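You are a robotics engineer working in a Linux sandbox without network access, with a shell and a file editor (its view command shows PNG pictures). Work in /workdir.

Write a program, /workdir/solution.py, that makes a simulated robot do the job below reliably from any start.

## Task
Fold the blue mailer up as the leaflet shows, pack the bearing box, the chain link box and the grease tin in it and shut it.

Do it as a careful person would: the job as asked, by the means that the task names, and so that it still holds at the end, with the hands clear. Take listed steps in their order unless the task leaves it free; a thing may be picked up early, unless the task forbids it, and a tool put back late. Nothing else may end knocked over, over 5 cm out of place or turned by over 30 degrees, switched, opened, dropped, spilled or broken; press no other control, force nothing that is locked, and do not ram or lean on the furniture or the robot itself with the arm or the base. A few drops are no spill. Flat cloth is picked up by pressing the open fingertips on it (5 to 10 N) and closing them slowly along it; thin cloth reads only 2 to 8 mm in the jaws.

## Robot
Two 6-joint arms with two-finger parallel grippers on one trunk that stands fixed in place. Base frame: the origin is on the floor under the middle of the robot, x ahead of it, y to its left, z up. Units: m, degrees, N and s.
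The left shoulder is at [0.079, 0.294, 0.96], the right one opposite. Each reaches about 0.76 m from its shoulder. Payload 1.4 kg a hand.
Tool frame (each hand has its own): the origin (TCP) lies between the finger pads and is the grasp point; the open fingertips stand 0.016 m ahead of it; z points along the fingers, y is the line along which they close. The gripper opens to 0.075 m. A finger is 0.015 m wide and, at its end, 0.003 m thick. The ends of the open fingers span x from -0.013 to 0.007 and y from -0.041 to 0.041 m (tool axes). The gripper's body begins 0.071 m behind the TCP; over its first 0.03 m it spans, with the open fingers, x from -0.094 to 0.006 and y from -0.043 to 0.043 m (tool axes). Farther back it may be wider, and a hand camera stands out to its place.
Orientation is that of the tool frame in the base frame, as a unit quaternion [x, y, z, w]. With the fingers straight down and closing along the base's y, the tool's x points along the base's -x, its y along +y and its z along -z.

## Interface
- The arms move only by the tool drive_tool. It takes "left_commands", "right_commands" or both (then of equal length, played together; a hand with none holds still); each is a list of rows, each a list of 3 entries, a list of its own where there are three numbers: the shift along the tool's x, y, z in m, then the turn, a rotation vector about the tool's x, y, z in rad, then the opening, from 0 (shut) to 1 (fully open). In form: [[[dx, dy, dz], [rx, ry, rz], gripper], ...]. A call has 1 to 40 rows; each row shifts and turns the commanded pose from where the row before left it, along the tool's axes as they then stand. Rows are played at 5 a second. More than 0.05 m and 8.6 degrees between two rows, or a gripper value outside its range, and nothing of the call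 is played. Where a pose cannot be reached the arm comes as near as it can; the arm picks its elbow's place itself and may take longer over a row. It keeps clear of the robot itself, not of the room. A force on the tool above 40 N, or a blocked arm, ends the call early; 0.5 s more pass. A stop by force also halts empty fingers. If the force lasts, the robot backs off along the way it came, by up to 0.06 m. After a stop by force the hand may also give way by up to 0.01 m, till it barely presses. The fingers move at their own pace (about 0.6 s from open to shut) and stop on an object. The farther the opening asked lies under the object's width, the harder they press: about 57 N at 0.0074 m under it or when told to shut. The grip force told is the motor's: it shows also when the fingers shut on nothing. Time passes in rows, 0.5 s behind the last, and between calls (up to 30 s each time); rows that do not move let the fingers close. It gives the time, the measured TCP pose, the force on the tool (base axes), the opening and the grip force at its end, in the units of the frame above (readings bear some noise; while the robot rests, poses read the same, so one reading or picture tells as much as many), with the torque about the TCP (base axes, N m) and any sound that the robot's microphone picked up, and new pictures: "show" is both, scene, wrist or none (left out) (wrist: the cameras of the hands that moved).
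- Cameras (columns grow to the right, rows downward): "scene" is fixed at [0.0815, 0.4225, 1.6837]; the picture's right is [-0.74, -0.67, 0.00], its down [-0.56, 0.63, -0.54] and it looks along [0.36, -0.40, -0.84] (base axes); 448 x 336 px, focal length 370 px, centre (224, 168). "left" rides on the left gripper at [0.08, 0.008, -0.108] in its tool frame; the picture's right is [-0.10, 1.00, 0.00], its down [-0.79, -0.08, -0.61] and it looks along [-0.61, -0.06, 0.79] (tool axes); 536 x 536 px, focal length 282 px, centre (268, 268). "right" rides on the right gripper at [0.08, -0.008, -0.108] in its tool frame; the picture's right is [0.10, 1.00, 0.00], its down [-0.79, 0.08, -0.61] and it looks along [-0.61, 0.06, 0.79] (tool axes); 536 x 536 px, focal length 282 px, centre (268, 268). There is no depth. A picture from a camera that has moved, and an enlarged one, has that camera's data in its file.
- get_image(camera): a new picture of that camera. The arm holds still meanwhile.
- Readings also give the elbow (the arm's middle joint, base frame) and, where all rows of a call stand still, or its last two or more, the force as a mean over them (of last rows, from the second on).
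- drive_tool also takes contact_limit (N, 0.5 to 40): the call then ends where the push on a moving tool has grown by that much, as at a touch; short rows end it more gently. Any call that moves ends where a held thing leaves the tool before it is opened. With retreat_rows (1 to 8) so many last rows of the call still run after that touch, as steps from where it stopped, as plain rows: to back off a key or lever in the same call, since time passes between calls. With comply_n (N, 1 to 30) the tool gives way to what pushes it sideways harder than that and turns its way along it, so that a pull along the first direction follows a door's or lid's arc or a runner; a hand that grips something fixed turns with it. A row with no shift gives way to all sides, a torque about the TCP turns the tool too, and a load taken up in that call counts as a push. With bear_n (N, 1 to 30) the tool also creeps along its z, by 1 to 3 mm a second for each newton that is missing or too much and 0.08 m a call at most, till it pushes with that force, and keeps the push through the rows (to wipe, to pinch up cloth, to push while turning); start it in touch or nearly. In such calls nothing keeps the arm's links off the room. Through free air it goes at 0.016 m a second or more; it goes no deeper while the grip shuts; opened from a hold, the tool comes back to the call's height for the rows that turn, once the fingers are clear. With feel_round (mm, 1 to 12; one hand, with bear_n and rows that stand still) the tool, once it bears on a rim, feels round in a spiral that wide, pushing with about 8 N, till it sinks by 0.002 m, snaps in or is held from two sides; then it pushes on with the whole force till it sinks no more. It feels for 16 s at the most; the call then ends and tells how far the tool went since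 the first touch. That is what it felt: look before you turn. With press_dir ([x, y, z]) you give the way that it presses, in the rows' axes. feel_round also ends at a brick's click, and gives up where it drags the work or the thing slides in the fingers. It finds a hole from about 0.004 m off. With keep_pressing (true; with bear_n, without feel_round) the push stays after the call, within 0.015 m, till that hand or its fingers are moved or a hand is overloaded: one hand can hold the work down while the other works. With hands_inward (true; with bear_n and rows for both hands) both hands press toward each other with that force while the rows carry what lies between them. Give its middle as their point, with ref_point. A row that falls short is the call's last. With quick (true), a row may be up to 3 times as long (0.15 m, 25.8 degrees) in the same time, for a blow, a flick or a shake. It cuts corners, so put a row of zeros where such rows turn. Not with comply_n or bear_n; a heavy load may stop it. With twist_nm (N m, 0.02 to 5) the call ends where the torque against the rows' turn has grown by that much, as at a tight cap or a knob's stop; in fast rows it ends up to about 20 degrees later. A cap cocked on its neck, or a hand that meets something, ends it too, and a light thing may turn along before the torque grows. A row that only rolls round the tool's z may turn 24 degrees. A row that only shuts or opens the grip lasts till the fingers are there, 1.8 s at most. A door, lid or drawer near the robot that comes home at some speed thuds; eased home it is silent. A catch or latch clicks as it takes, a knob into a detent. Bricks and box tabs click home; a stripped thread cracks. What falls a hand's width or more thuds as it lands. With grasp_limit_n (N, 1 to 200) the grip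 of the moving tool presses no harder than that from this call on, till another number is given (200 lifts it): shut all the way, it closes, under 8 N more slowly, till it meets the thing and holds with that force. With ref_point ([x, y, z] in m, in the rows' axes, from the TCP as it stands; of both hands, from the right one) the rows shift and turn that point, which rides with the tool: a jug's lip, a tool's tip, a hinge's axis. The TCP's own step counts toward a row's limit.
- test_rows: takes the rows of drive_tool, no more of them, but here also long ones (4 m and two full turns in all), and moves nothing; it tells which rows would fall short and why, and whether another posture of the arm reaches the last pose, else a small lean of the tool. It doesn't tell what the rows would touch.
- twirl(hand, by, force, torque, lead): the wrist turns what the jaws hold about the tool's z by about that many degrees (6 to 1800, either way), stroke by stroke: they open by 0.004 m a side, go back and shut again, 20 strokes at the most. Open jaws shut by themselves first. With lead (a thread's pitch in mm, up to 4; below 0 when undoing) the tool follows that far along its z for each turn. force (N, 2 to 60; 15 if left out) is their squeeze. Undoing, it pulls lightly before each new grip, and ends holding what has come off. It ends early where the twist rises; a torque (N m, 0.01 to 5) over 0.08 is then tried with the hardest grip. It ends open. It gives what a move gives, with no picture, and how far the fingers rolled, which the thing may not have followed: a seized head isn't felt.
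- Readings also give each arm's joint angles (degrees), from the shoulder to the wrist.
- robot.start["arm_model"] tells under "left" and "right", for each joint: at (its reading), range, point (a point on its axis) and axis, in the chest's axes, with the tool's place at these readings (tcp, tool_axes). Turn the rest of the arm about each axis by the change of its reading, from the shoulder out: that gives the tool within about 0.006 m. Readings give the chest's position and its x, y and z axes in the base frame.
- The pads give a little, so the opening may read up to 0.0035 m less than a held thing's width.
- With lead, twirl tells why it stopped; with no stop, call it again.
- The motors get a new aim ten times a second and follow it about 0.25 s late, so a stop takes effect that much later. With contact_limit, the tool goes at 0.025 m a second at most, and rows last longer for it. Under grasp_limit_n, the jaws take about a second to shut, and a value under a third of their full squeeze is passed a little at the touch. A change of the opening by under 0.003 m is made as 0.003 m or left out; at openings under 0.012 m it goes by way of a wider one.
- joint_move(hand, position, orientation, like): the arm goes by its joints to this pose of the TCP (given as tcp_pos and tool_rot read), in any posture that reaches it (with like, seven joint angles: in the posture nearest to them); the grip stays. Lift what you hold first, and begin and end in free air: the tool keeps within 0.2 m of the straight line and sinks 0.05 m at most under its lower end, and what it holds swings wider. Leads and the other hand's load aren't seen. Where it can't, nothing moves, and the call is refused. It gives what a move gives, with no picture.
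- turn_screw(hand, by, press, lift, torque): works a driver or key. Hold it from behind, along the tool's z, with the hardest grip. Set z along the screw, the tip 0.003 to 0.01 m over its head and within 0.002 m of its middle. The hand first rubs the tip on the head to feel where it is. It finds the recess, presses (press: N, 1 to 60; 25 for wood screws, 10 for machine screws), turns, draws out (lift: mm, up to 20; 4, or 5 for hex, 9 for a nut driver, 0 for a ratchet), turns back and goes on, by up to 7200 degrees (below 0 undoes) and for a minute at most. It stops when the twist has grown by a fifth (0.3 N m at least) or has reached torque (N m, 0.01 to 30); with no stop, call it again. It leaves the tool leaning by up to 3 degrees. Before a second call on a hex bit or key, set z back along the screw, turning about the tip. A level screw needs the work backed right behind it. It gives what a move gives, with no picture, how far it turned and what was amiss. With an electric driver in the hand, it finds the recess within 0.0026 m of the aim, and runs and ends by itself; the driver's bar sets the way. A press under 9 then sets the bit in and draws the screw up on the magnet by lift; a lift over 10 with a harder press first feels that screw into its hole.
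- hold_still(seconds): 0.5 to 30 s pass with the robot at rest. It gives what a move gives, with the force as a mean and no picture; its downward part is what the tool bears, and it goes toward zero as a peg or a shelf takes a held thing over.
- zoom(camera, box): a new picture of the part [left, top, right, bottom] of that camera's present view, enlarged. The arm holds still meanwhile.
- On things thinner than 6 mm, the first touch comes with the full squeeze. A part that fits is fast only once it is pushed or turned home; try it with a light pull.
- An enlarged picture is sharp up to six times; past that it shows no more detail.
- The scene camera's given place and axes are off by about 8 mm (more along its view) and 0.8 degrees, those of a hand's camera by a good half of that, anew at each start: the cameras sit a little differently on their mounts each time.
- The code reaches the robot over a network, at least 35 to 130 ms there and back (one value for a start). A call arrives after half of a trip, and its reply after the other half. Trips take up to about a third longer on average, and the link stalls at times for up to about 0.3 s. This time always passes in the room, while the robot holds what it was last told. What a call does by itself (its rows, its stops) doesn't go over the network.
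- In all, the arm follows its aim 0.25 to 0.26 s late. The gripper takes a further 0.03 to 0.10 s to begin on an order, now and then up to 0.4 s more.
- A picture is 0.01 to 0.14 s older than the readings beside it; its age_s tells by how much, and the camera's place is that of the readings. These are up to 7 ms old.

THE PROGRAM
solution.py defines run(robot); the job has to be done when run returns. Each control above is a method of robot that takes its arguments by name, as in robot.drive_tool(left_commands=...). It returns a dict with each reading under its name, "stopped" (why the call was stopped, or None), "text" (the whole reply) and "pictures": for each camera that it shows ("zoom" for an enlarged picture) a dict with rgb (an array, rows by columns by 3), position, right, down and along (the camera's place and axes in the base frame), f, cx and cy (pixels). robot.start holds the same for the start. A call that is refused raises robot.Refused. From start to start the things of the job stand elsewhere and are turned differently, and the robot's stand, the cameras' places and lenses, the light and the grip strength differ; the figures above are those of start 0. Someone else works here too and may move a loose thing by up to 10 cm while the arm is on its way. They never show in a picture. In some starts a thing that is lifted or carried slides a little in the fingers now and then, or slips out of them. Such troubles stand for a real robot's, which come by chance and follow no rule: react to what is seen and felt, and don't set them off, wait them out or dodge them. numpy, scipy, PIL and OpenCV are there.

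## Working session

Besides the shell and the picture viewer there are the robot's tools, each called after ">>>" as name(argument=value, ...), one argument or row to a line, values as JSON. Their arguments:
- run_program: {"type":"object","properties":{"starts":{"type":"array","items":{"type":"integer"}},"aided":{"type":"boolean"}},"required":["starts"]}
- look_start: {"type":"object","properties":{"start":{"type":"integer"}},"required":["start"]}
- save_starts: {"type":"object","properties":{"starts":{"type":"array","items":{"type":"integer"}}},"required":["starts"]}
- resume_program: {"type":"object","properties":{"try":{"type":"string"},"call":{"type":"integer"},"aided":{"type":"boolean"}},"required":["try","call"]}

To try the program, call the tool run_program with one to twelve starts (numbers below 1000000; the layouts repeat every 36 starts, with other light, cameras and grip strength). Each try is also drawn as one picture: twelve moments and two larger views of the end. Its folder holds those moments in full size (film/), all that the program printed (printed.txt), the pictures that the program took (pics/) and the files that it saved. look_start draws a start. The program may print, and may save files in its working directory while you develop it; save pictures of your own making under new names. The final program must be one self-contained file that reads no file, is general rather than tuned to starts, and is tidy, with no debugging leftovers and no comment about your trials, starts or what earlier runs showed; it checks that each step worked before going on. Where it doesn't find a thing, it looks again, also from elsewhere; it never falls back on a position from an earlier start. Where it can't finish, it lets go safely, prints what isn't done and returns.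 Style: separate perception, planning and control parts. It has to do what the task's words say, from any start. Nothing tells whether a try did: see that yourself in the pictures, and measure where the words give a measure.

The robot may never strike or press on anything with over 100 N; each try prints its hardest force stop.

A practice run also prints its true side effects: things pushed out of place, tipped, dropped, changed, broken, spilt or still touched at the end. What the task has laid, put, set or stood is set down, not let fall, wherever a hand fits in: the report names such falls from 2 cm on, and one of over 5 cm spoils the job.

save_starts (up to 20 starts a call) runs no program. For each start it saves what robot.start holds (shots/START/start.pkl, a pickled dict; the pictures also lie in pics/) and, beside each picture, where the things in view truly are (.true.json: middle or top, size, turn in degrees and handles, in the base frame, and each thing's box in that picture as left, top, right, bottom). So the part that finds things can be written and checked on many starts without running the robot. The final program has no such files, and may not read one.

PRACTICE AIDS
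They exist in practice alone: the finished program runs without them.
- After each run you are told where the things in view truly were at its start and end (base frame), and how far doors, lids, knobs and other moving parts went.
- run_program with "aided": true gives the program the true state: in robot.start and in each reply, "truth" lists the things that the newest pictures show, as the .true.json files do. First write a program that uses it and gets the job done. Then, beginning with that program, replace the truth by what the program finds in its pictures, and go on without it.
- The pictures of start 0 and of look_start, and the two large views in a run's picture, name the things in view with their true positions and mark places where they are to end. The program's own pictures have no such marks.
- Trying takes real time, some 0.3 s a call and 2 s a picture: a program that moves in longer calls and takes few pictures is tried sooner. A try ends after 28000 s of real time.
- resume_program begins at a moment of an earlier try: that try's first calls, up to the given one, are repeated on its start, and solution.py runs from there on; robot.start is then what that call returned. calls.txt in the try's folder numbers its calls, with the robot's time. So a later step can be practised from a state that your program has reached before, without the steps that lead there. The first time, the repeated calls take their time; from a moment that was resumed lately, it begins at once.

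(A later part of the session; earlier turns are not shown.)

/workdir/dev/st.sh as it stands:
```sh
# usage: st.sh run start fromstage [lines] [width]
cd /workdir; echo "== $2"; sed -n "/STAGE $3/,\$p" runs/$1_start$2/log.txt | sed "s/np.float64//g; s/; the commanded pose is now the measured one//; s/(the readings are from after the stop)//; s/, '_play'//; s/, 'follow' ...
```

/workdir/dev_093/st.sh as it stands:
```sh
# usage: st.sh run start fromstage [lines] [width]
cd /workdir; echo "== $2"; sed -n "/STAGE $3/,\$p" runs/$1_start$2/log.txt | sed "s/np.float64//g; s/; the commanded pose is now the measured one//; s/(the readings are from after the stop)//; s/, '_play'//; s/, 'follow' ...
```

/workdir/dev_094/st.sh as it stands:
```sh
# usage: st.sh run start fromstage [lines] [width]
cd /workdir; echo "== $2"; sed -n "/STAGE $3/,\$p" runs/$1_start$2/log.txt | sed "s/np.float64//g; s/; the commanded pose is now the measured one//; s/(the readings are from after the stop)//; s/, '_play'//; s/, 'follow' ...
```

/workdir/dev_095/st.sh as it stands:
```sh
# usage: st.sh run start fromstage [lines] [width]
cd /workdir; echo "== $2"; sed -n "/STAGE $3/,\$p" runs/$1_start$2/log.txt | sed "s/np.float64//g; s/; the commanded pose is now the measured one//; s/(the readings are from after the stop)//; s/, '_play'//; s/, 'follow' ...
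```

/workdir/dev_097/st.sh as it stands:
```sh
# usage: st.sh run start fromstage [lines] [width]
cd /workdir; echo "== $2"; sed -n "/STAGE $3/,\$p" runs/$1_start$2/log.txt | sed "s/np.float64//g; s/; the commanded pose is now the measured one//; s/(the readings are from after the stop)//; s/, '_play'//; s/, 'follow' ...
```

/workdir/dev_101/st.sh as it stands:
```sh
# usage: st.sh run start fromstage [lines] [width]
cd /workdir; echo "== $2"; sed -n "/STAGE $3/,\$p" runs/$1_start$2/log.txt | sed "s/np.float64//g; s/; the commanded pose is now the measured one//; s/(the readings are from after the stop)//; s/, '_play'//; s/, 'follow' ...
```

View /workdir/tmp/m.png

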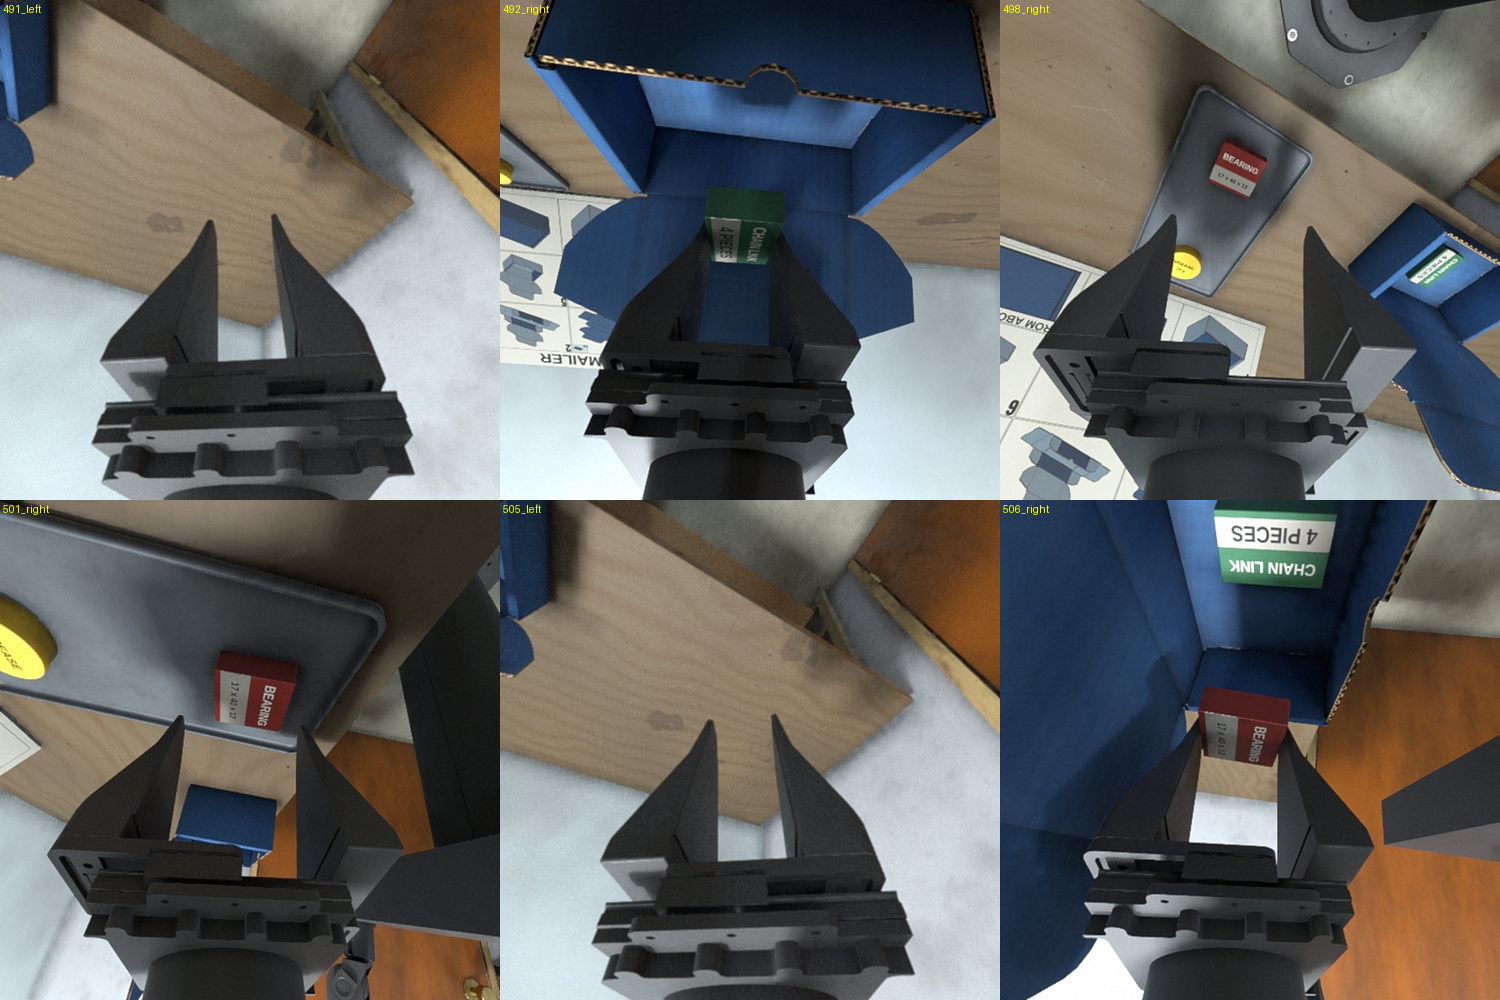

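```bash
cd /workdir; sh dev/st.sh 101 89 s09 900 150 | grep -v "^plan L\|^  see#\|sweep\|^      #[0-9]* *\(inner\|top\|outer\)[^M]*$\|NONE" | head -64
```

```text
== 89
STAGE s09 roll in the right side wall #356 t976
plan R press right [-0.008 -0.04  0  ] (28, 0, 0) m8 
plan R press right [ 0  -0.04 0 ] (40, -25, 0) m13 
      #363 efR=88
      #367 ebL=90
      #368 back=88
      #369 ebL=86
plan R roll -1 20 -0.014 30 -1 m5 
      #378 front=86
      #383 outerR=90 topR=17 wingR=110 M=[0.386, 0.242, 0.741] -2 t0
      #384 ebR=101 innerR=11 topR=64 wingR=62
      #386 ebR=94 efR=92 innerR=88 topR=42
     > roll_s lower [90, 75, 88, 88] err [ 3  1 14] F [1 3 9] | T 90 41 93 88 87
FAIL the inner wall would not go down [run, work, attempt, close_side, roll_side]
free_hands #387
      #388 ebR=85 innerR=63 outerR=71
      #389 efL=78 front=80 outerR=67 M=[0.385, 0.246, 0.741] -2 t0
   resync 389 right [ -2.1   0.5  10.7 -15.5  -0.7  -2.4] astray
   resync 390 left [  2.8   4.4   7.5 -17.9  -2.3   2.6] astray
      #392 back=71 innerR=49
plan R press right [-0.008 -0.04  0  ] (28, 0, 45) m5 5s
      #407 ebL=90
      #408 back=83 outerR=41
      #409 back=78 ebL=86 outerR=44
      #417 ebL=90
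      #418 back=87 outerR=39
      #419 back=80 ebL=86 outerR=43
      #427 ebL=90
      #428 back=86 outerR=39
      #429 back=80 ebL=86 outerR=43
plan R roll -1 20 -0.01 38 -1 m7 
      #438 efL=82 front=88 M=[0.386, 0.248, 0.742] 0 t0
      #439 wingR=35
      #444 ebR=91 innerR=60 outerR=90 topR=41
      #445 ebR=88 innerR=77 outerR=86 topR=53
     > roll_s lower [90, 75, 88, 88] err [-3  0 -5] F [-2 -5  1] | T 89 61 91 88 79
     > roll_s pinch [] err [ 1  0 -5] F [2 6 0] | T 90 60 120 88 79
     > roll_s iron [] err [-5  0  3] F [-2 -1 17] | T 90 61 119 88 79
     > roll_s leave [90, 90, 88, 88] err [ 0 -3 -4] F [ 0  0 -2] | T 53 36 72 88 79
plan R press right [ 0  -0.04 0 ] (40, 25, 0) m2 
plan R press right [-0.008 -0.04  0  ] (28, 0, 45) m4 8s
      #456 front=85
      #466 ebL=90
      #467 back=87 outerR=44
      #468 back=84 ebL=86
      #476 ebL=90
      #477 back=87
      #478 back=84 ebL=86
      #486 ebL=90
      #487 back=87 outerR=40
      #488 back=83 ebL=86
plan R roll -1 23 -0.01 38 -1 m9 
      #497 front=88 outerL=37 M=[0.391, 0.251, 0.742] 3 t0
      #500 ebR=92 innerR=80 outerR=47 topR=40
      #504 ebR=88 innerR=88 outerR=84 topR=42
     > roll_s lower [90, 75, 88, 88] err [-5 -1 -9] F [-2 -5  1] | T 89 50 106 88 82
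     > roll_s pinch [] err [-3  2 -7] F [2 4 0] | T 90 58 121 88 82
     > roll_s iron [] err [-8  2  0] F [-2 -2 17] | T 90 60 120 88 82
     > roll_s leave [90, 90, 88, 88] err [-2 -3 -5] F [ 0  0 -1] | T 52 35 73 88 82
plan R press right [ 0  -0.04 0 ] (40, 25, 0) m1 
plan R press right [-0.008 -0.04  0  ] (28, 0, 45) m5 8s
      #515 front=85
      #525 ebL=90
```

```bash
cd /workdir; for d in runs/101_start*; do s=${d##*start}; for st in s09; do echo $s $(sh dev/st.sh 101 $s $st 900 200 | sed '/STAGE s11/q' | grep -E "roll_s (pinch|iron)|SOUND|seat_s work|FAIL|STAGE s10|plan . draw" | sed -E 's/.*(roll|seat)_s (.).*\| T [0-9]+ (.*)/\2[\3]/; s/.*SOUND [0-9]+ click, click/CC/; s/.*SOUND [0-9]+ //; s/FAIL.*/F/; s/STAGE.*/||/; s/plan . draw.*/D/' | head -24| tr '\n' ' '); done; done | cut -c1-330
```

```text
101 D p[73 108 88 86] i[72 108 88 86] w[70 108 88 86] p[70 110 88 86] i[73 108 88 86] CC w[87 93 88 86] || p[72 108 88 88] CC i[81 99 89 88]
88
89 D F D D D p[60 120 88 79] i[61 119 88 79] D D D p[58 121 88 82] i[60 120 88 82] D D D p[58 121 87 82] i[60 120 87 82] D p[58 121 88 82] i[60 119 88 82] F D p[58 121 88 84] i[60 120 88 84]
90 D p[82 84 88 86] i[80 88 88 86] p[69 111 88 85] i[78 102 88 85] CC || p[77 93 88 88] i[76 95 88 88] p[70 110 87 88] i[74 106 87 88] CC w[87 94 87 87]
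91 D p[71 109 88 86] i[72 108 88 86] CC w[87 93 88 86] || p[79 89 88 88] i[79 90 88 88] p[73 107 88 88] CC i[82 99 89 88]
93 D p[72 100 88 86] i[71 103 88 86] p[69 111 88 85] i[70 110 88 85] w[70 108 88 85] p[72 108 88 85] i[72 108 88 85] CC w[86 94 88 85] || p[74 106 88 88] CC i[84 97 89 88]
94 D p[80 86 88 87] i[80 88 88 87] p[68 112 88 86] i[70 110 88 86] w[70 108 88 86] p[68 112 88 86] i[68 112 88 86] w[70 106 88 85] p[70 110 88 85] i[70 110 88 85] w[70 108 88 85] F p[69 111 88 85] i[69 111 88 85] w[70 107 88 85] p[69 111 89 85] i[69 111 88 85] w[53 66 88 85] p[73 107 88 85] i[73 107 88 85] CC w[81 99 88 85] ||
95 D p[69 111 87 86] i[69 111 87 86] p[69 111 88 85] CC i[80 100 88 86] || p[73 107 88 88] CC i[81 100 88 88]
96 D p[71 109 87 86] CC i[80 100 88 86] || p[72 108 87 88] CC i[80 100 89 88]
97 D p[79 88 88 86] i[78 90 88 86] p[78 103 88 85] CC i[80 100 89 85] || p[74 106 88 88] CC i[81 100 89 88]
98 D p[81 85 88 87] i[80 88 88 87] p[70 110 88 86] i[74 106 88 86] CC w[81 99 88 85] || p[78 91 88 88] i[72 102 88 88] w[70 108 88 88] p[69 111 88 88] CC i[83 97 89 88]
99 D p[75 95 88 86] i[72 101 88 86] w[71 105 88 86] p[72 108 88 86] i[75 106 88 86] CC w[83 97 88 86] || p[71 109 87 88] CC i[81 99 89 88]
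```

```bash
cd /workdir; ls dev; wc -l dev/[a-w]_*.py; cat dev/mk.sh; cat dev/z1.py dev/z3.py dev/z4.py
```

```text
a_base.py
b_model.py
b_spares.py
c_arm.py
d_see.py
d_spares.py
e_plan.py
e_strokes.py
e_tpack.py
e_ulid.py
f_ctl.py
g_job.py
g_kpack.py
g_llid.py
lib.sh
mk.sh
mont.py
old
show.sh
st.sh
sum.py
x_dev.py
z1.py
z2.py
z3.py
z4.py
z5.py
   122 dev/a_base.py
   190 dev/b_model.py
    26 dev/b_spares.py
   152 dev/c_arm.py
   436 dev/d_see.py
    82 dev/d_spares.py
   272 dev/e_plan.py
   558 dev/e_strokes.py
    53 dev/e_tpack.py
   111 dev/e_ulid.py
   233 dev/f_ctl.py
   488 dev/g_job.py
   122 dev/g_kpack.py
    46 dev/g_llid.py
  2891 total
cd /workdir; cat dev/[a-w]_*.py dev/x_dev.py "$@" > solution.py; python3 -m py_compile solution.py
@around(Worker,'play')
def _(plain,job,hand,stroke,*parts):
    kind=stroke.design.func.__name__ if stroke.design else 'shut_stroke' if 'lid' in stroke.handled else ''
    if kind not in ('roll_stroke','seat_stroke','tuck_in_stroke','shut_stroke','tuck_bend_stroke'): return plain(job,hand,stroke,*parts)
    for name in parts or stroke.parts:
        steps=stroke.parts[name]
        n=7 if (kind,name) in (('roll_stroke','sweep'),('tuck_in_stroke','work')) else 99
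        for i in range(0,len(steps),n):
            s=copy(stroke); s.parts={name:steps[i:i+n]}; plain(job,hand,s,name); T=true_angles(job.body.robot); sd=side_of(hand)
            keys=[sided(k,sd) for k in ('outer','top','inner')]+['front','back'] if kind[:4] in 'rollseat' else ['lid','tuck','wing_left','wing_right','back']
            if name not in ('ease','relax','approach','release'): log('     >',kind[:6],name,[round(v) for v in (steps[i:i+n][-1].bends or {}).values()],err(job.body,hand),'| T',*['%.0f'%T.get(k,-99) for k in keys])
Job.TRIES=3
@around(Worker,'play')
def _(plain,job,hand,stroke,*parts):
    kind=stroke.design.func.__name__ if stroke.design else ''
    if kind!='push_stroke': return plain(job,hand,stroke,*parts)
    for name in parts or stroke.parts:
        steps=stroke.parts[name]
        cuts={'approach':[0,1,2],'work':[0,2,4,7,10,99]}.get(name,[0,99])
        for a,b in zip(cuts,cuts[1:]):
            if not steps[a:b]: continue
            s=copy(stroke); s.parts={name:steps[a:b]}; plain(job,hand,s,name)
            job.body.look(hand); job.body.look(other(hand))
            T=true_angles(job.body.robot); arm=job.arms[hand]
            log('     >',job.body.robot.n,name,b,[round(v) for v in (steps[a:b][-1].bends or {}).values()],err(job.body,hand),np.round(np.degrees(arm.aim-arm.q),1),'| T',T.get('ear_front_right'),T.get('front'))
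    COUNT.append(1)
    if len(COUNT)>=2: raise SystemExit
COUNT=[]
run=auto(['097_start72/s09','097_start76/s05'],lambda p:10 if '72' in p else 6)
@around(Body,'resync')
def _(plain,body,hand):
    a=body.arms[hand]; log('   resync',body.robot.n,hand,np.round(np.degrees(a.aim-a.q),1),'astray' if a.astray else ''); return plain(body,hand)
```

```bash
cd /workdir; cat dev/g_job.py
```

```text
# =============================================================================
# The job
# =============================================================================

class Worker:
    """What is known of the bench, and the ways to move about, look and hold the mailer."""

    def __init__(self, robot):
        self.body = Body(robot)
        self.arms = self.body.arms
        self.mailer, self.locked = None, {}
        self.rivals = []                # other shapes that the mailer may have till it is seen well
        self.resting = None             # the shape that it should spring to if it were let go
        self.busy = "left", {}          # the hand that worked last, and the creases that it worked on
        self.spares, self.tray = {}, {}
        self.bench = Room()
        self.chance = np.random.default_rng(0)

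    # ---- moving about ----

    def room(self, without=()):
        spares = {spare: pose for spare, pose in self.spares.items() if spare not in without}
        return Room(self.bench.front, list(self.tray.values()), spares)

    def space(self, hand):
        shapes = [self.mailer, *self.rivals] if self.mailer else [Mailer(SIDE_PLACE)]
        return Space(np.vstack([shape.cloud() for shape in shapes]), self.arms[other(hand)].spheres(), self.room())

    def go(self, hand, posture, gap=None, rest=4, **more):
        """Takes an arm through free space to a posture; if it comes to rest well off it, its command is set anew."""
        arm = self.arms[hand]
        for again in (False, True):
            if arm.astray or again:
                self.body.resync(hand)
            route = find_route(arm.model, arm.aim, posture, max(arm.gap, gap or 0.0), self.space(hand), **more)
            self.body.follow({hand: arm.joint_track(route, gap)}, rest=rest)
            if rest < 3 or np.abs(arm.aim - arm.q).max() < np.radians(2):
                break
        if rest > 2:
            arm.learn_lag()

    def let_go(self, hand):
        """Takes the pressure off a hand that holds the mailer, and lifts it."""
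        arm = self.arms[hand]
        if arm.hold:
            pose, clasps, arm.hold = arm.goal(), arm.hold.clasps, None
            if clasps:
                rise = max(0.045, BENCH + 0.08 - (pose @ TIP)[2])
                away = [Step(pose, gap=self.body.gap(hand) + 0.008)] * 5 + [Step(pose.shifted(rise * EZ), gap=0.032)]
            else:
                away = [Step(pose.shifted(0.045 * EZ))]
            self.body.move(hand, [Step(pose, force=arm.force / 2), Step(pose), *away], rest=4)

    def park(self, hand):
        self.let_go(hand)
        if not np.allclose(self.arms[hand].aim, PARKED[hand]):
            self.go(hand, PARKED[hand], rest=1)

    def back_off(self, hand):
        """From wherever a stroke was cut short, takes the force off and draws the hand out by the freest way."""
        arm, space = self.arms[hand], self.space(hand)
        if arm.hold and not arm.astray:
            return self.let_go(hand)
        if arm.force.any() and not arm.astray:
            self.body.move(hand, [Step(arm.goal())] * 3)
        spheres, back = arm_spheres(arm.model, arm.q, arm.gap), -arm.pose().R[:, 2]
        if space.clearance(spheres) < 0.025:
            ways = [0.075 * unit(share * back + (1 - share) * EZ) for share in (0.0, 0.5, 1.0)]
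            self.body.withdraw(hand, max(ways, key=lambda way: sum(
                min(0.01, space.clearance(spheres + np.r_[k * way, 0])) for k in np.linspace(0.2, 1, 5))))

    def free_hands(self):
        """Gets both hands clear after a step has been cut short."""
        hands = self.busy[0], other(self.busy[0])
        for hand in hands:
            self.back_off(hand)
        for hand in hands:
            self.body.resync(hand)
        for hand in hands:
            self.park(hand)

    # ---- looking ----

    def unlocked(self, spread):
        spread = {name: 2.5 for name, angle in self.mailer.angles.items() if abs(angle) > 5} | spread
        return {name: width for name, width in spread.items() if name not in self.locked}

    def sight(self, views, spread):
        """The best fit near the expected shape or a rival; failing that, with wider creases or at another place."""
        seen = max((track_mailer(views, shape, spread) for shape in (self.mailer, *self.rivals)), key=lambda s: s.merit)
        wide = {name: 40 for name in seen.unsure(spread) if spread.get(name, 0) > 6}
        if wide:
            widely = track_mailer(views, self.mailer, spread | wide)
            seen = widely if widely.merit > seen.merit and widely.share() > seen.share() else seen
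        if seen.share() < 0.45:
            guess = search_mailer([*views, self.body.look("scene")], self.mailer)
            seen = max(seen, track_mailer(views, guess, spread), key=lambda s: s.merit)
        return seen

    def observe(self, watch=(), mover=None):
        """Fits the mailer to new pictures; while it is in doubt, the mover looks from elsewhere.

        watch: the creases that may have changed, and by about how many degrees."""
        spread, views = self.unlocked(dict(watch)), [self.body.look(hand) for hand in HANDS]
        seen = self.sight(views, spread)
        doubts = seen.unsure(spread)
        doubts += [name for name, width in spread.items() if name not in doubts
                   and abs(seen.mailer.angles[name] - self.mailer.angles[name]) > 5 + width]
        for _ in range(2):
            if not doubts or mover is None:
                break
            self.rivals.append(seen.mailer)
            posture = viewing_posture(self.arms[mover].model, views[HANDS.index(mover)], mover, seen.mailer,
                                      [name for name in doubts if name != "floor"], self.space(mover), self.chance)
            if posture is not None:
                self.go(mover, posture)
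                views.append(self.body.look(mover))
                seen = self.sight(views, spread)
                doubts = seen.unsure(spread)
        if seen.is_lost():
            raise JobFailed("the mailer is not to be seen")
        self.mailer, self.rivals = seen.mailer, []

    def glance(self, hands, watch=()):
        """Brings the mailer up to date if these cameras show it well."""
        spread = self.unlocked(dict.fromkeys(watch, 3))
        seen = track_mailer([self.body.look(hand) for hand in hands], self.mailer, spread)
        if seen.is_lost():
            raise JobFailed("the mailer has moved")
        if "floor" not in seen.unsure(spread):
            self.mailer = seen.mailer

    # ---- strokes ----

    def plan(self, hand, *groups, others=NO_SPHERES):
        stroke = choose_from_groups(self.arms[hand].model, self.mailer, groups, spaces(self.mailer, self.bench, others))
        if stroke is None:
            raise JobFailed(f"the {hand} hand has no room to work")
        return stroke

    def plan_pair(self, mailer, hand, groups, holds):
        """A stroke of this hand and a hold of the other one that keeps out of its way, or None."""
        work = choose_from_groups(self.arms[hand].model, mailer, groups, spaces(mailer, self.bench))
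        if work is None:
            return None
        helper, space_at = self.arms[other(hand)], spaces_beside(mailer, self.bench, work)
        if helper.hold and mailer is self.mailer:
            kept = Stroke(helper.hold.handled, brace=[Step(helper.goal(), helper.gap, bracing(work.push(), -14))])
            kept.rate(helper.model, space_at)
            if kept.merit > 5:
                return work, kept
        hold = choose_from_groups(helper.model, mailer, holds(work.push()), space_at, margin=8)
        return hold and (work, hold)

    def set_up(self, place, hand, groups, holds):
        """Plans a stroke, has the other hand hold the mailer for it, and returns it.

        If the mailer does not stand well for that, it is first slid to the place, or to a better one near by."""
        place = on_bench(place, self.bench)
        for moves in range(4):
            options = [self.mailer] if is_near(self.mailer.pose, place, 0.035, 12) else []
            options += [self.mailer.placed(pose) for pose in places_around(place)
                        if not is_near(self.mailer.pose, pose, 0.006, 2)]
            best = -np.inf, None, None
            for mailer in [option for option in options if option.pose.p[0] > self.bench.front + 0.04]:
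                stays = mailer is self.mailer
                if (stays or self.plan_move(mailer, mailer.pose)) and (pair := self.plan_pair(mailer, hand, groups, holds)):
                    merit = min(stroke.merit for stroke in pair) + (3 + moves) * stays
                    best = max(best, (merit, mailer, pair), key=lambda option: option[0])
                    if merit > 6:
                        break
            _, mailer, pair = best
            if mailer is self.mailer:
                self.hold(other(hand), pair[1])
                return pair[0]
            if mailer is None:
                break
            self.place(mailer.pose)
        raise JobFailed(f"the {hand} hand has no room to work")

    def prepare(self, hand, stroke, watch=()):
        """Goes to the stroke's beginning, looks again, and fits the stroke to the mailer as it then stands."""
        self.let_go(hand)
        self.go(hand, stroke.postures[0], stroke.steps()[0].gap)
        self.glance([hand], watch)
        return drawn_up(stroke.design, self.mailer)

    def play(self, hand, stroke, *parts):
        """Does these parts of a stroke, or all of them."""
        for name in parts or stroke.parts:
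            steps = stroke.parts[name]
            self.body.move(hand, steps, rest={"leave": 4, "approach": 2}.get(name, 1), grasp_limit_n=stroke.grips.get(name, 25))
            if name == "approach":
                self.body.settle(hand)
            self.mailer = self.mailer.bent(next((step.bends for step in steps[::-1] if step.bends), {}))

    def begin(self, hand, stroke, watch):
        stroke = self.prepare(hand, stroke, watch)
        self.busy, self.rivals, self.resting = (hand, watch), [self.mailer], self.mailer
        return stroke

    def perform(self, hand, stroke, watch):
        self.play(hand, self.begin(hand, stroke, watch))
        self.observe(watch, mover=hand)
        self.resting = None

    def take_hold(self, hand, stroke, watch=()):
        self.play(hand, self.prepare(hand, stroke, watch), *(name for name in stroke.parts if name not in ("brace", "slide", "leave")))
        self.arms[hand].hold = stroke

    def hold(self, hand, stroke):
        if "press" not in stroke.parts:
            return self.body.move(hand, [Step(self.arms[hand].goal(), force=-14 * EZ)])
        self.let_go(hand)
        if sphere_distances(stroke.swept(), self.arms[other(hand)].spheres()).min() < 0.03:
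            self.park(other(hand))
        self.take_hold(hand, stroke)

    # ---- moving the mailer ----

    def plan_move(self, mailer, goal):
        """The strokes that slide the mailer to the goal, or None: the right hand's on a wall
        once one is finished, and till then both hands' on flat card."""
        if mailer.is_rolled(-1):
            groups = {"right": side_clasps(-1, force=2, goal=goal) + front_clasps(-1, force=2, goal=goal)}
        else:
            groups = {hand: [press_designs(hand, drag_spots(side_of(hand), mailer), force=8, goal=goal)] for hand in HANDS[::-1]}
        strokes, taken = {}, NO_SPHERES
        for hand in groups:
            strokes[hand] = choose_from_groups(self.arms[hand].model, mailer, groups[hand], spaces(mailer, self.bench, taken))
            if strokes[hand] is None:
                return None
            taken = strokes[hand].spheres[0]
        return strokes

    def pull(self, hand, spot, goal):
        """The steps by which a pressing hand drags its spot along to the goal; None if it is off the spot or lacks room."""
        arm = self.arms[hand]
        steps = drag_steps(arm.goal(), spot, 8, self.mailer.pose, goal)
        stroke = Stroke(drag=steps, leave=[Step(steps[-1].pose.shifted(0.045 * EZ))])
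        stroke.rate(arm.model, lambda *_: Space(np.zeros((0, 3))))
        if stroke.merit > 0 and np.linalg.norm(arm.goal() @ TIP - self.mailer.pose @ spot) < 0.028:
            return steps
        return None

    def drag(self, strokes, goal):
        """Both hands press on the mailer and slide it to the goal."""
        for hand in HANDS:
            self.let_go(hand)
        for hand, stroke in strokes.items():
            self.go(hand, stroke.postures[0], 0.0)
        planned = self.mailer.pose
        self.observe()
        if not is_near(self.mailer.pose, planned, 0.015, 5):
            return
        for part in ("approach", "press"):
            self.body.move_both({hand: stroke.design(self.mailer).parts[part] for hand, stroke in strokes.items()})
        for _ in range(4):
            pulls = {hand: self.pull(hand, stroke.design.args[1], goal) for hand, stroke in strokes.items()}
            if is_near(self.mailer.pose, goal, 0.004, 1.5) or not all(pulls.values()):
                break
            self.body.move_both(pulls, rest=3)
            self.mailer = self.mailer.placed(goal)
            self.observe()
        for hand, stroke in strokes.items():
            self.arms[hand].hold = stroke
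            self.let_go(hand)

    def slide(self, strokes, goal):
        """The right hand takes a wall and slides the mailer to the goal."""
        arm = self.arms["right"]
        self.park("left")
        if not (arm.hold and arm.hold.clasps and arm.hold.handled == strokes["right"].handled):
            self.take_hold("right", strokes["right"])
        self.body.move("right", slide_steps(arm.goal(), self.mailer.pose, goal), rest=4)
        self.mailer = self.mailer.placed(goal)
        self.observe()

    def place(self, goal):
        """Slides the mailer to the goal, in several pulls where one will not do."""
        for _ in range(7):
            most = min(1.0, 35 / max(self.mailer.pose.gap(goal)[1], 1))
            for share in (1, 0.6, 0.3):
                stop = self.mailer.pose.toward(goal, most * share)
                if strokes := self.plan_move(self.mailer, stop):
                    break
            else:
                raise JobFailed("the hands cannot reach the mailer to slide it")
            (self.slide if self.mailer.is_rolled(-1) else self.drag)(strokes, stop)
            if is_near(self.mailer.pose, goal, 0.01, 3):
                return
        raise JobFailed("the mailer would not slide into place")


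def until(done, tries, complaint):
    """Counts the tries of a step till it is done."""
    for count in range(tries + 1):
        if done():
            return
        if count == tries:
            raise JobFailed(complaint)
        yield count


class Job(Worker):
    """The steps of the leaflet, and the packing."""

    TRIES = 6

    def __init__(self, robot):
        super().__init__(robot)
        self.left_to_do = self.steps()

    def steps(self):
        return [
            ("find the blank", self.calibrate),
            *((f"raise the {wall} wall", partial(self.raise_wall, wall)) for wall in WALL_PLACES),
            *((f"fold in the {HANDS[side < 0]} {wall} ear", partial(self.fold_ear, wall, side)) for wall, side in EAR_PLACES),
            *((f"raise the {HANDS[side < 0]} side wall", partial(self.raise_side, side)) for side in (1, -1)),
            *((f"roll in the {HANDS[side < 0]} side wall", partial(self.close_side, side)) for side in (-1, 1)),
            ("pack the spares", self.pack_all),
            *((f"bend the lid's {HANDS[side < 0]} wing", partial(self.bend_wing, side)) for side in (-1, 1)),
            ("bend the tuck flap", self.bend_tuck),
            ("shut the lid", self.shut_lid)]

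    def work(self):
        while self.left_to_do:
            self.attempt(self.left_to_do[0][1])
            self.left_to_do.pop(0)

    def attempt(self, step):
        """Does a step; whenever it fails, frees the hands, looks again and starts it over."""
        for tries in range(self.TRIES):
            try:
                if tries:
                    self.recover()
                return step()
            except JobFailed:
                if tries == self.TRIES - 1:
                    raise

    def past(self, crease, angle):
        return lambda: self.mailer.angles[crease] > angle

    def recover(self):
        if self.resting:
            self.mailer, self.rivals = self.resting.placed(self.mailer.pose), [self.mailer]
        self.free_hands()
        if self.mailer:
            hand, watch = self.busy
            self.observe(dict.fromkeys(watch, 12), mover=hand)
        self.resting = None

    def find_blank(self):
        """The flat blank's pose; if the first pictures do not show it, the hands look down on the bench."""
        views = [self.body.look(camera) for camera in ("scene", *HANDS)]
        for hand in (*HANDS, None):
            if blank := locate_flat_blank(views, BENCH + CARD):
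                return blank
            if hand:
                self.park(other(hand))
                posture = overhead_posture(self.arms[hand].model, hand, SIDE_PLACE.p + 0.06 * EX, self.space(hand))
                if posture is not None:
                    self.go(hand, posture, FULL_GAP)
                views = [self.body.look(camera) for camera in ("scene", hand)]
        raise JobFailed("the blank is not to be seen")

    def calibrate(self):
        """Swings the right arm in from the rack, finds the flat blank, and measures both arms against it."""
        self.mailer, right = None, self.arms["right"]
        if right.aim[0] < 0:
            self.body.follow({"right": right.joint_track([np.r_[0, right.aim[1:]]])})
        blank = self.find_blank()
        calibration = Calibration({hand: arm.model for hand, arm in self.arms.items()}, blank)
        self.body.look_at_blank("scene", blank)
        survey = []
        for hand, count in (("right", 8), ("left", 8), ("right", 1)):
            arm, views = self.arms[hand], []
            self.park(other(hand))
            for posture in survey_postures(arm.model, hand, calibration.blank, count, self.chance):
                self.go(hand, posture, FULL_GAP)
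                views.append(self.body.look_at_blank(hand, calibration.blank))
                survey.append((views[-1], arm.model, arm.q.copy(), arm.way.copy()))
                shows = calibration.add(hand, *survey[-1][2:], views[-1])
            if len(views) > 4:
                calibration.add_fingertips(hand, views)
        if not (calibration.is_sound() and shows):
            raise JobFailed("the pictures of the blank do not agree")
        front = find_bench_front([view.taken_from(model.camera(q, way), view.blockers) for view, model, q, way in survey])
        self.mailer, self.bench = Mailer(calibration.blank), Room(front or min(0.345, calibration.blank.p[0] - 0.1))

    # ---- the front and the back wall ----

    def raise_wall(self, wall):
        """The wall's left ear is lifted off the bench, and the wall is turned up by it; it is bent
        over so far that it springs back to nearly upright."""
        ear, outward, overbend = sided("ear_" + wall, 1), 1 if wall == "back" else -1, 159
        for _ in until(self.past(wall, {"back": 83, "front": 76}[wall]), 8, f"the {wall} wall would not stand up"):
            now, ear_now = self.mailer.angles[wall], self.mailer.angles[ear]
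            overbend = min(overbend + 2 * (now > 70), 164)
            spots, watch = [(0, -190), (16, -190)], {wall: 8, ear: 15, sided("ear_" + wall, -1): 12}
            if now < 12 and ear_now < 25:
                groups, spots, watch = [ear_lifts(wall)], [(x, -185) for x in (16 * outward, 0, 16)], {ear: 15}
            elif wall == "front" and now > 35 and ear_now < 22:
                groups = tip_over_plans(14 + 1.5 * (overbend - 159))
            else:
                groups = [designs for top, designs in carry_plans(wall, overbend) if rest_angle(top) > now - 5]
            self.perform("left", self.set_up(WALL_PLACES[wall], "left", groups, press_holds("right", spots)), watch)

    def fold_ear(self, wall, side):
        ear, hand = sided("ear_" + wall, side), HANDS[side < 0]
        watch = {wall: 4, ear: 15} | ({sided("wing", side): 8} if wall == "back" else {})
        for _ in until(self.past(ear, 80), 4, f"the {ear} would not fold in"):
            down = -np.sign(self.mailer.crease(ear)[1][2])
            groups = [partial(steered_designs, partial(push_stroke, ear, down * lower, 0.044, 166, 0.03, early))
                      for lower, early in ((0.012, 0.004), (0.012, 0.007), (0.012, 0.01), (0.0, 0.01))]
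            holds = press_holds(other(hand), [(x, -190 * side) for x in (0, 16)])
            self.perform(hand, self.set_up(EAR_PLACES[wall, side], hand, groups, holds), watch)

    # ---- the side walls ----

    def set_up_side(self, side, groups):
        """The other hand holds the mailer by its own side wall once that is finished, and till then by the floor."""
        if self.mailer.is_rolled(-side):
            holds = partial(side_clasps, -side, force=14)
        else:
            holds = press_holds(HANDS[side > 0], floor_spots(-side))
        return self.set_up(SIDE_PLACE, HANDS[side < 0], groups, holds)

    def raise_side(self, side):
        outer, inner = curled(side, 0, 0)
        for count in until(self.past(outer, 25), 8, f"the {outer} wall would not rise"):
            lifted = self.mailer.angles[outer] + self.mailer.angles[inner] > 3.2
            groups = side_raises(side) if lifted else side_lifts(side, 0.7 * count)
            self.perform(HANDS[side < 0], self.set_up_side(side, groups), {outer: 10, inner: 8, sided("ear_back", side): 8})

    def straighten(self, wall, side):
        """Folding the ears leaves their wall leaning out; drawn upright once, it stays so."""
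        hand, watch = HANDS[side < 0], dict.fromkeys((wall, sided("ear_" + wall, side)), 6)
        for _ in range(3):
            if self.mailer.angles[wall] > 83.5:
                return
            self.perform(hand, self.set_up_side(side, ear_draws(wall, side)), watch)

    def roll_side(self, side, force):
        hand, groups = HANDS[side < 0], [side_rolls(side, force)]
        self.raise_side(side)
        if self.locked:
            stroke = self.set_up_side(side, groups)
        else:
            self.straighten("back", -side)
            self.let_go(other(hand))
            stroke = self.set_up(SIDE_PLACE, hand, groups, partial(corner_clasps, -side))
        stroke = self.begin(hand, stroke, [*curled(side, 0, 0), "front", "back", *ears_of(1), *ears_of(-1)])
        self.resting = self.resting.bent(curled(side, 53, 104) | dict.fromkeys(ears_of(side), 87))
        self.play(hand, stroke, "approach", "sweep", "lower")
        if self.arms[hand].sunk() < -0.012:
            raise JobFailed("the inner wall would not go down")
        self.play(hand, stroke, "pinch", "ease", "iron", "relax", "leave")

    def seat_side(self, side, force):
        hand = HANDS[side < 0]
        stroke = self.plan(hand, seat_designs(side, force), others=self.arms[other(hand)].spheres())
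        self.play(hand, self.prepare(hand, stroke))

    def has_clicked(self, side):
        """Whether both tabs have been heard; if not, it looks whether the side has sprung open again."""
        if self.body.clicks < 2:
            self.rivals = [self.resting.placed(self.mailer.pose)]
            self.observe(dict.fromkeys((*curled(side, 0, 0), "front", "back"), 6), mover=HANDS[side < 0])
        return self.body.clicks >= 2

    def close_side(self, side):
        """Rolls the inner wall down till both its tabs have clicked into the floor, pushing harder each time."""
        outer, inner = curled(side, 0, 0)
        for count in until(lambda: self.body.clicks >= 2, 4, f"the tabs of the {inner} wall would not click home"):
            force = min(20 + 3 * count, 28)
            self.roll_side(side, force)
            if not self.has_clicked(side) and self.mailer.angles[outer] > 78:
                self.seat_side(side, force + 2)
                self.has_clicked(side)
        self.lock_side(side)

    def lock_side(self, side):
        self.locked |= curled(side, 90, 180) | dict.fromkeys(ears_of(side), 90)
        self.mailer, self.rivals, self.resting = self.mailer.bent({"front": 88, "back": 88} | self.locked), [], None
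        self.observe(dict.fromkeys(ears_of(-side), 6))
        self.body.clicks = 0
```

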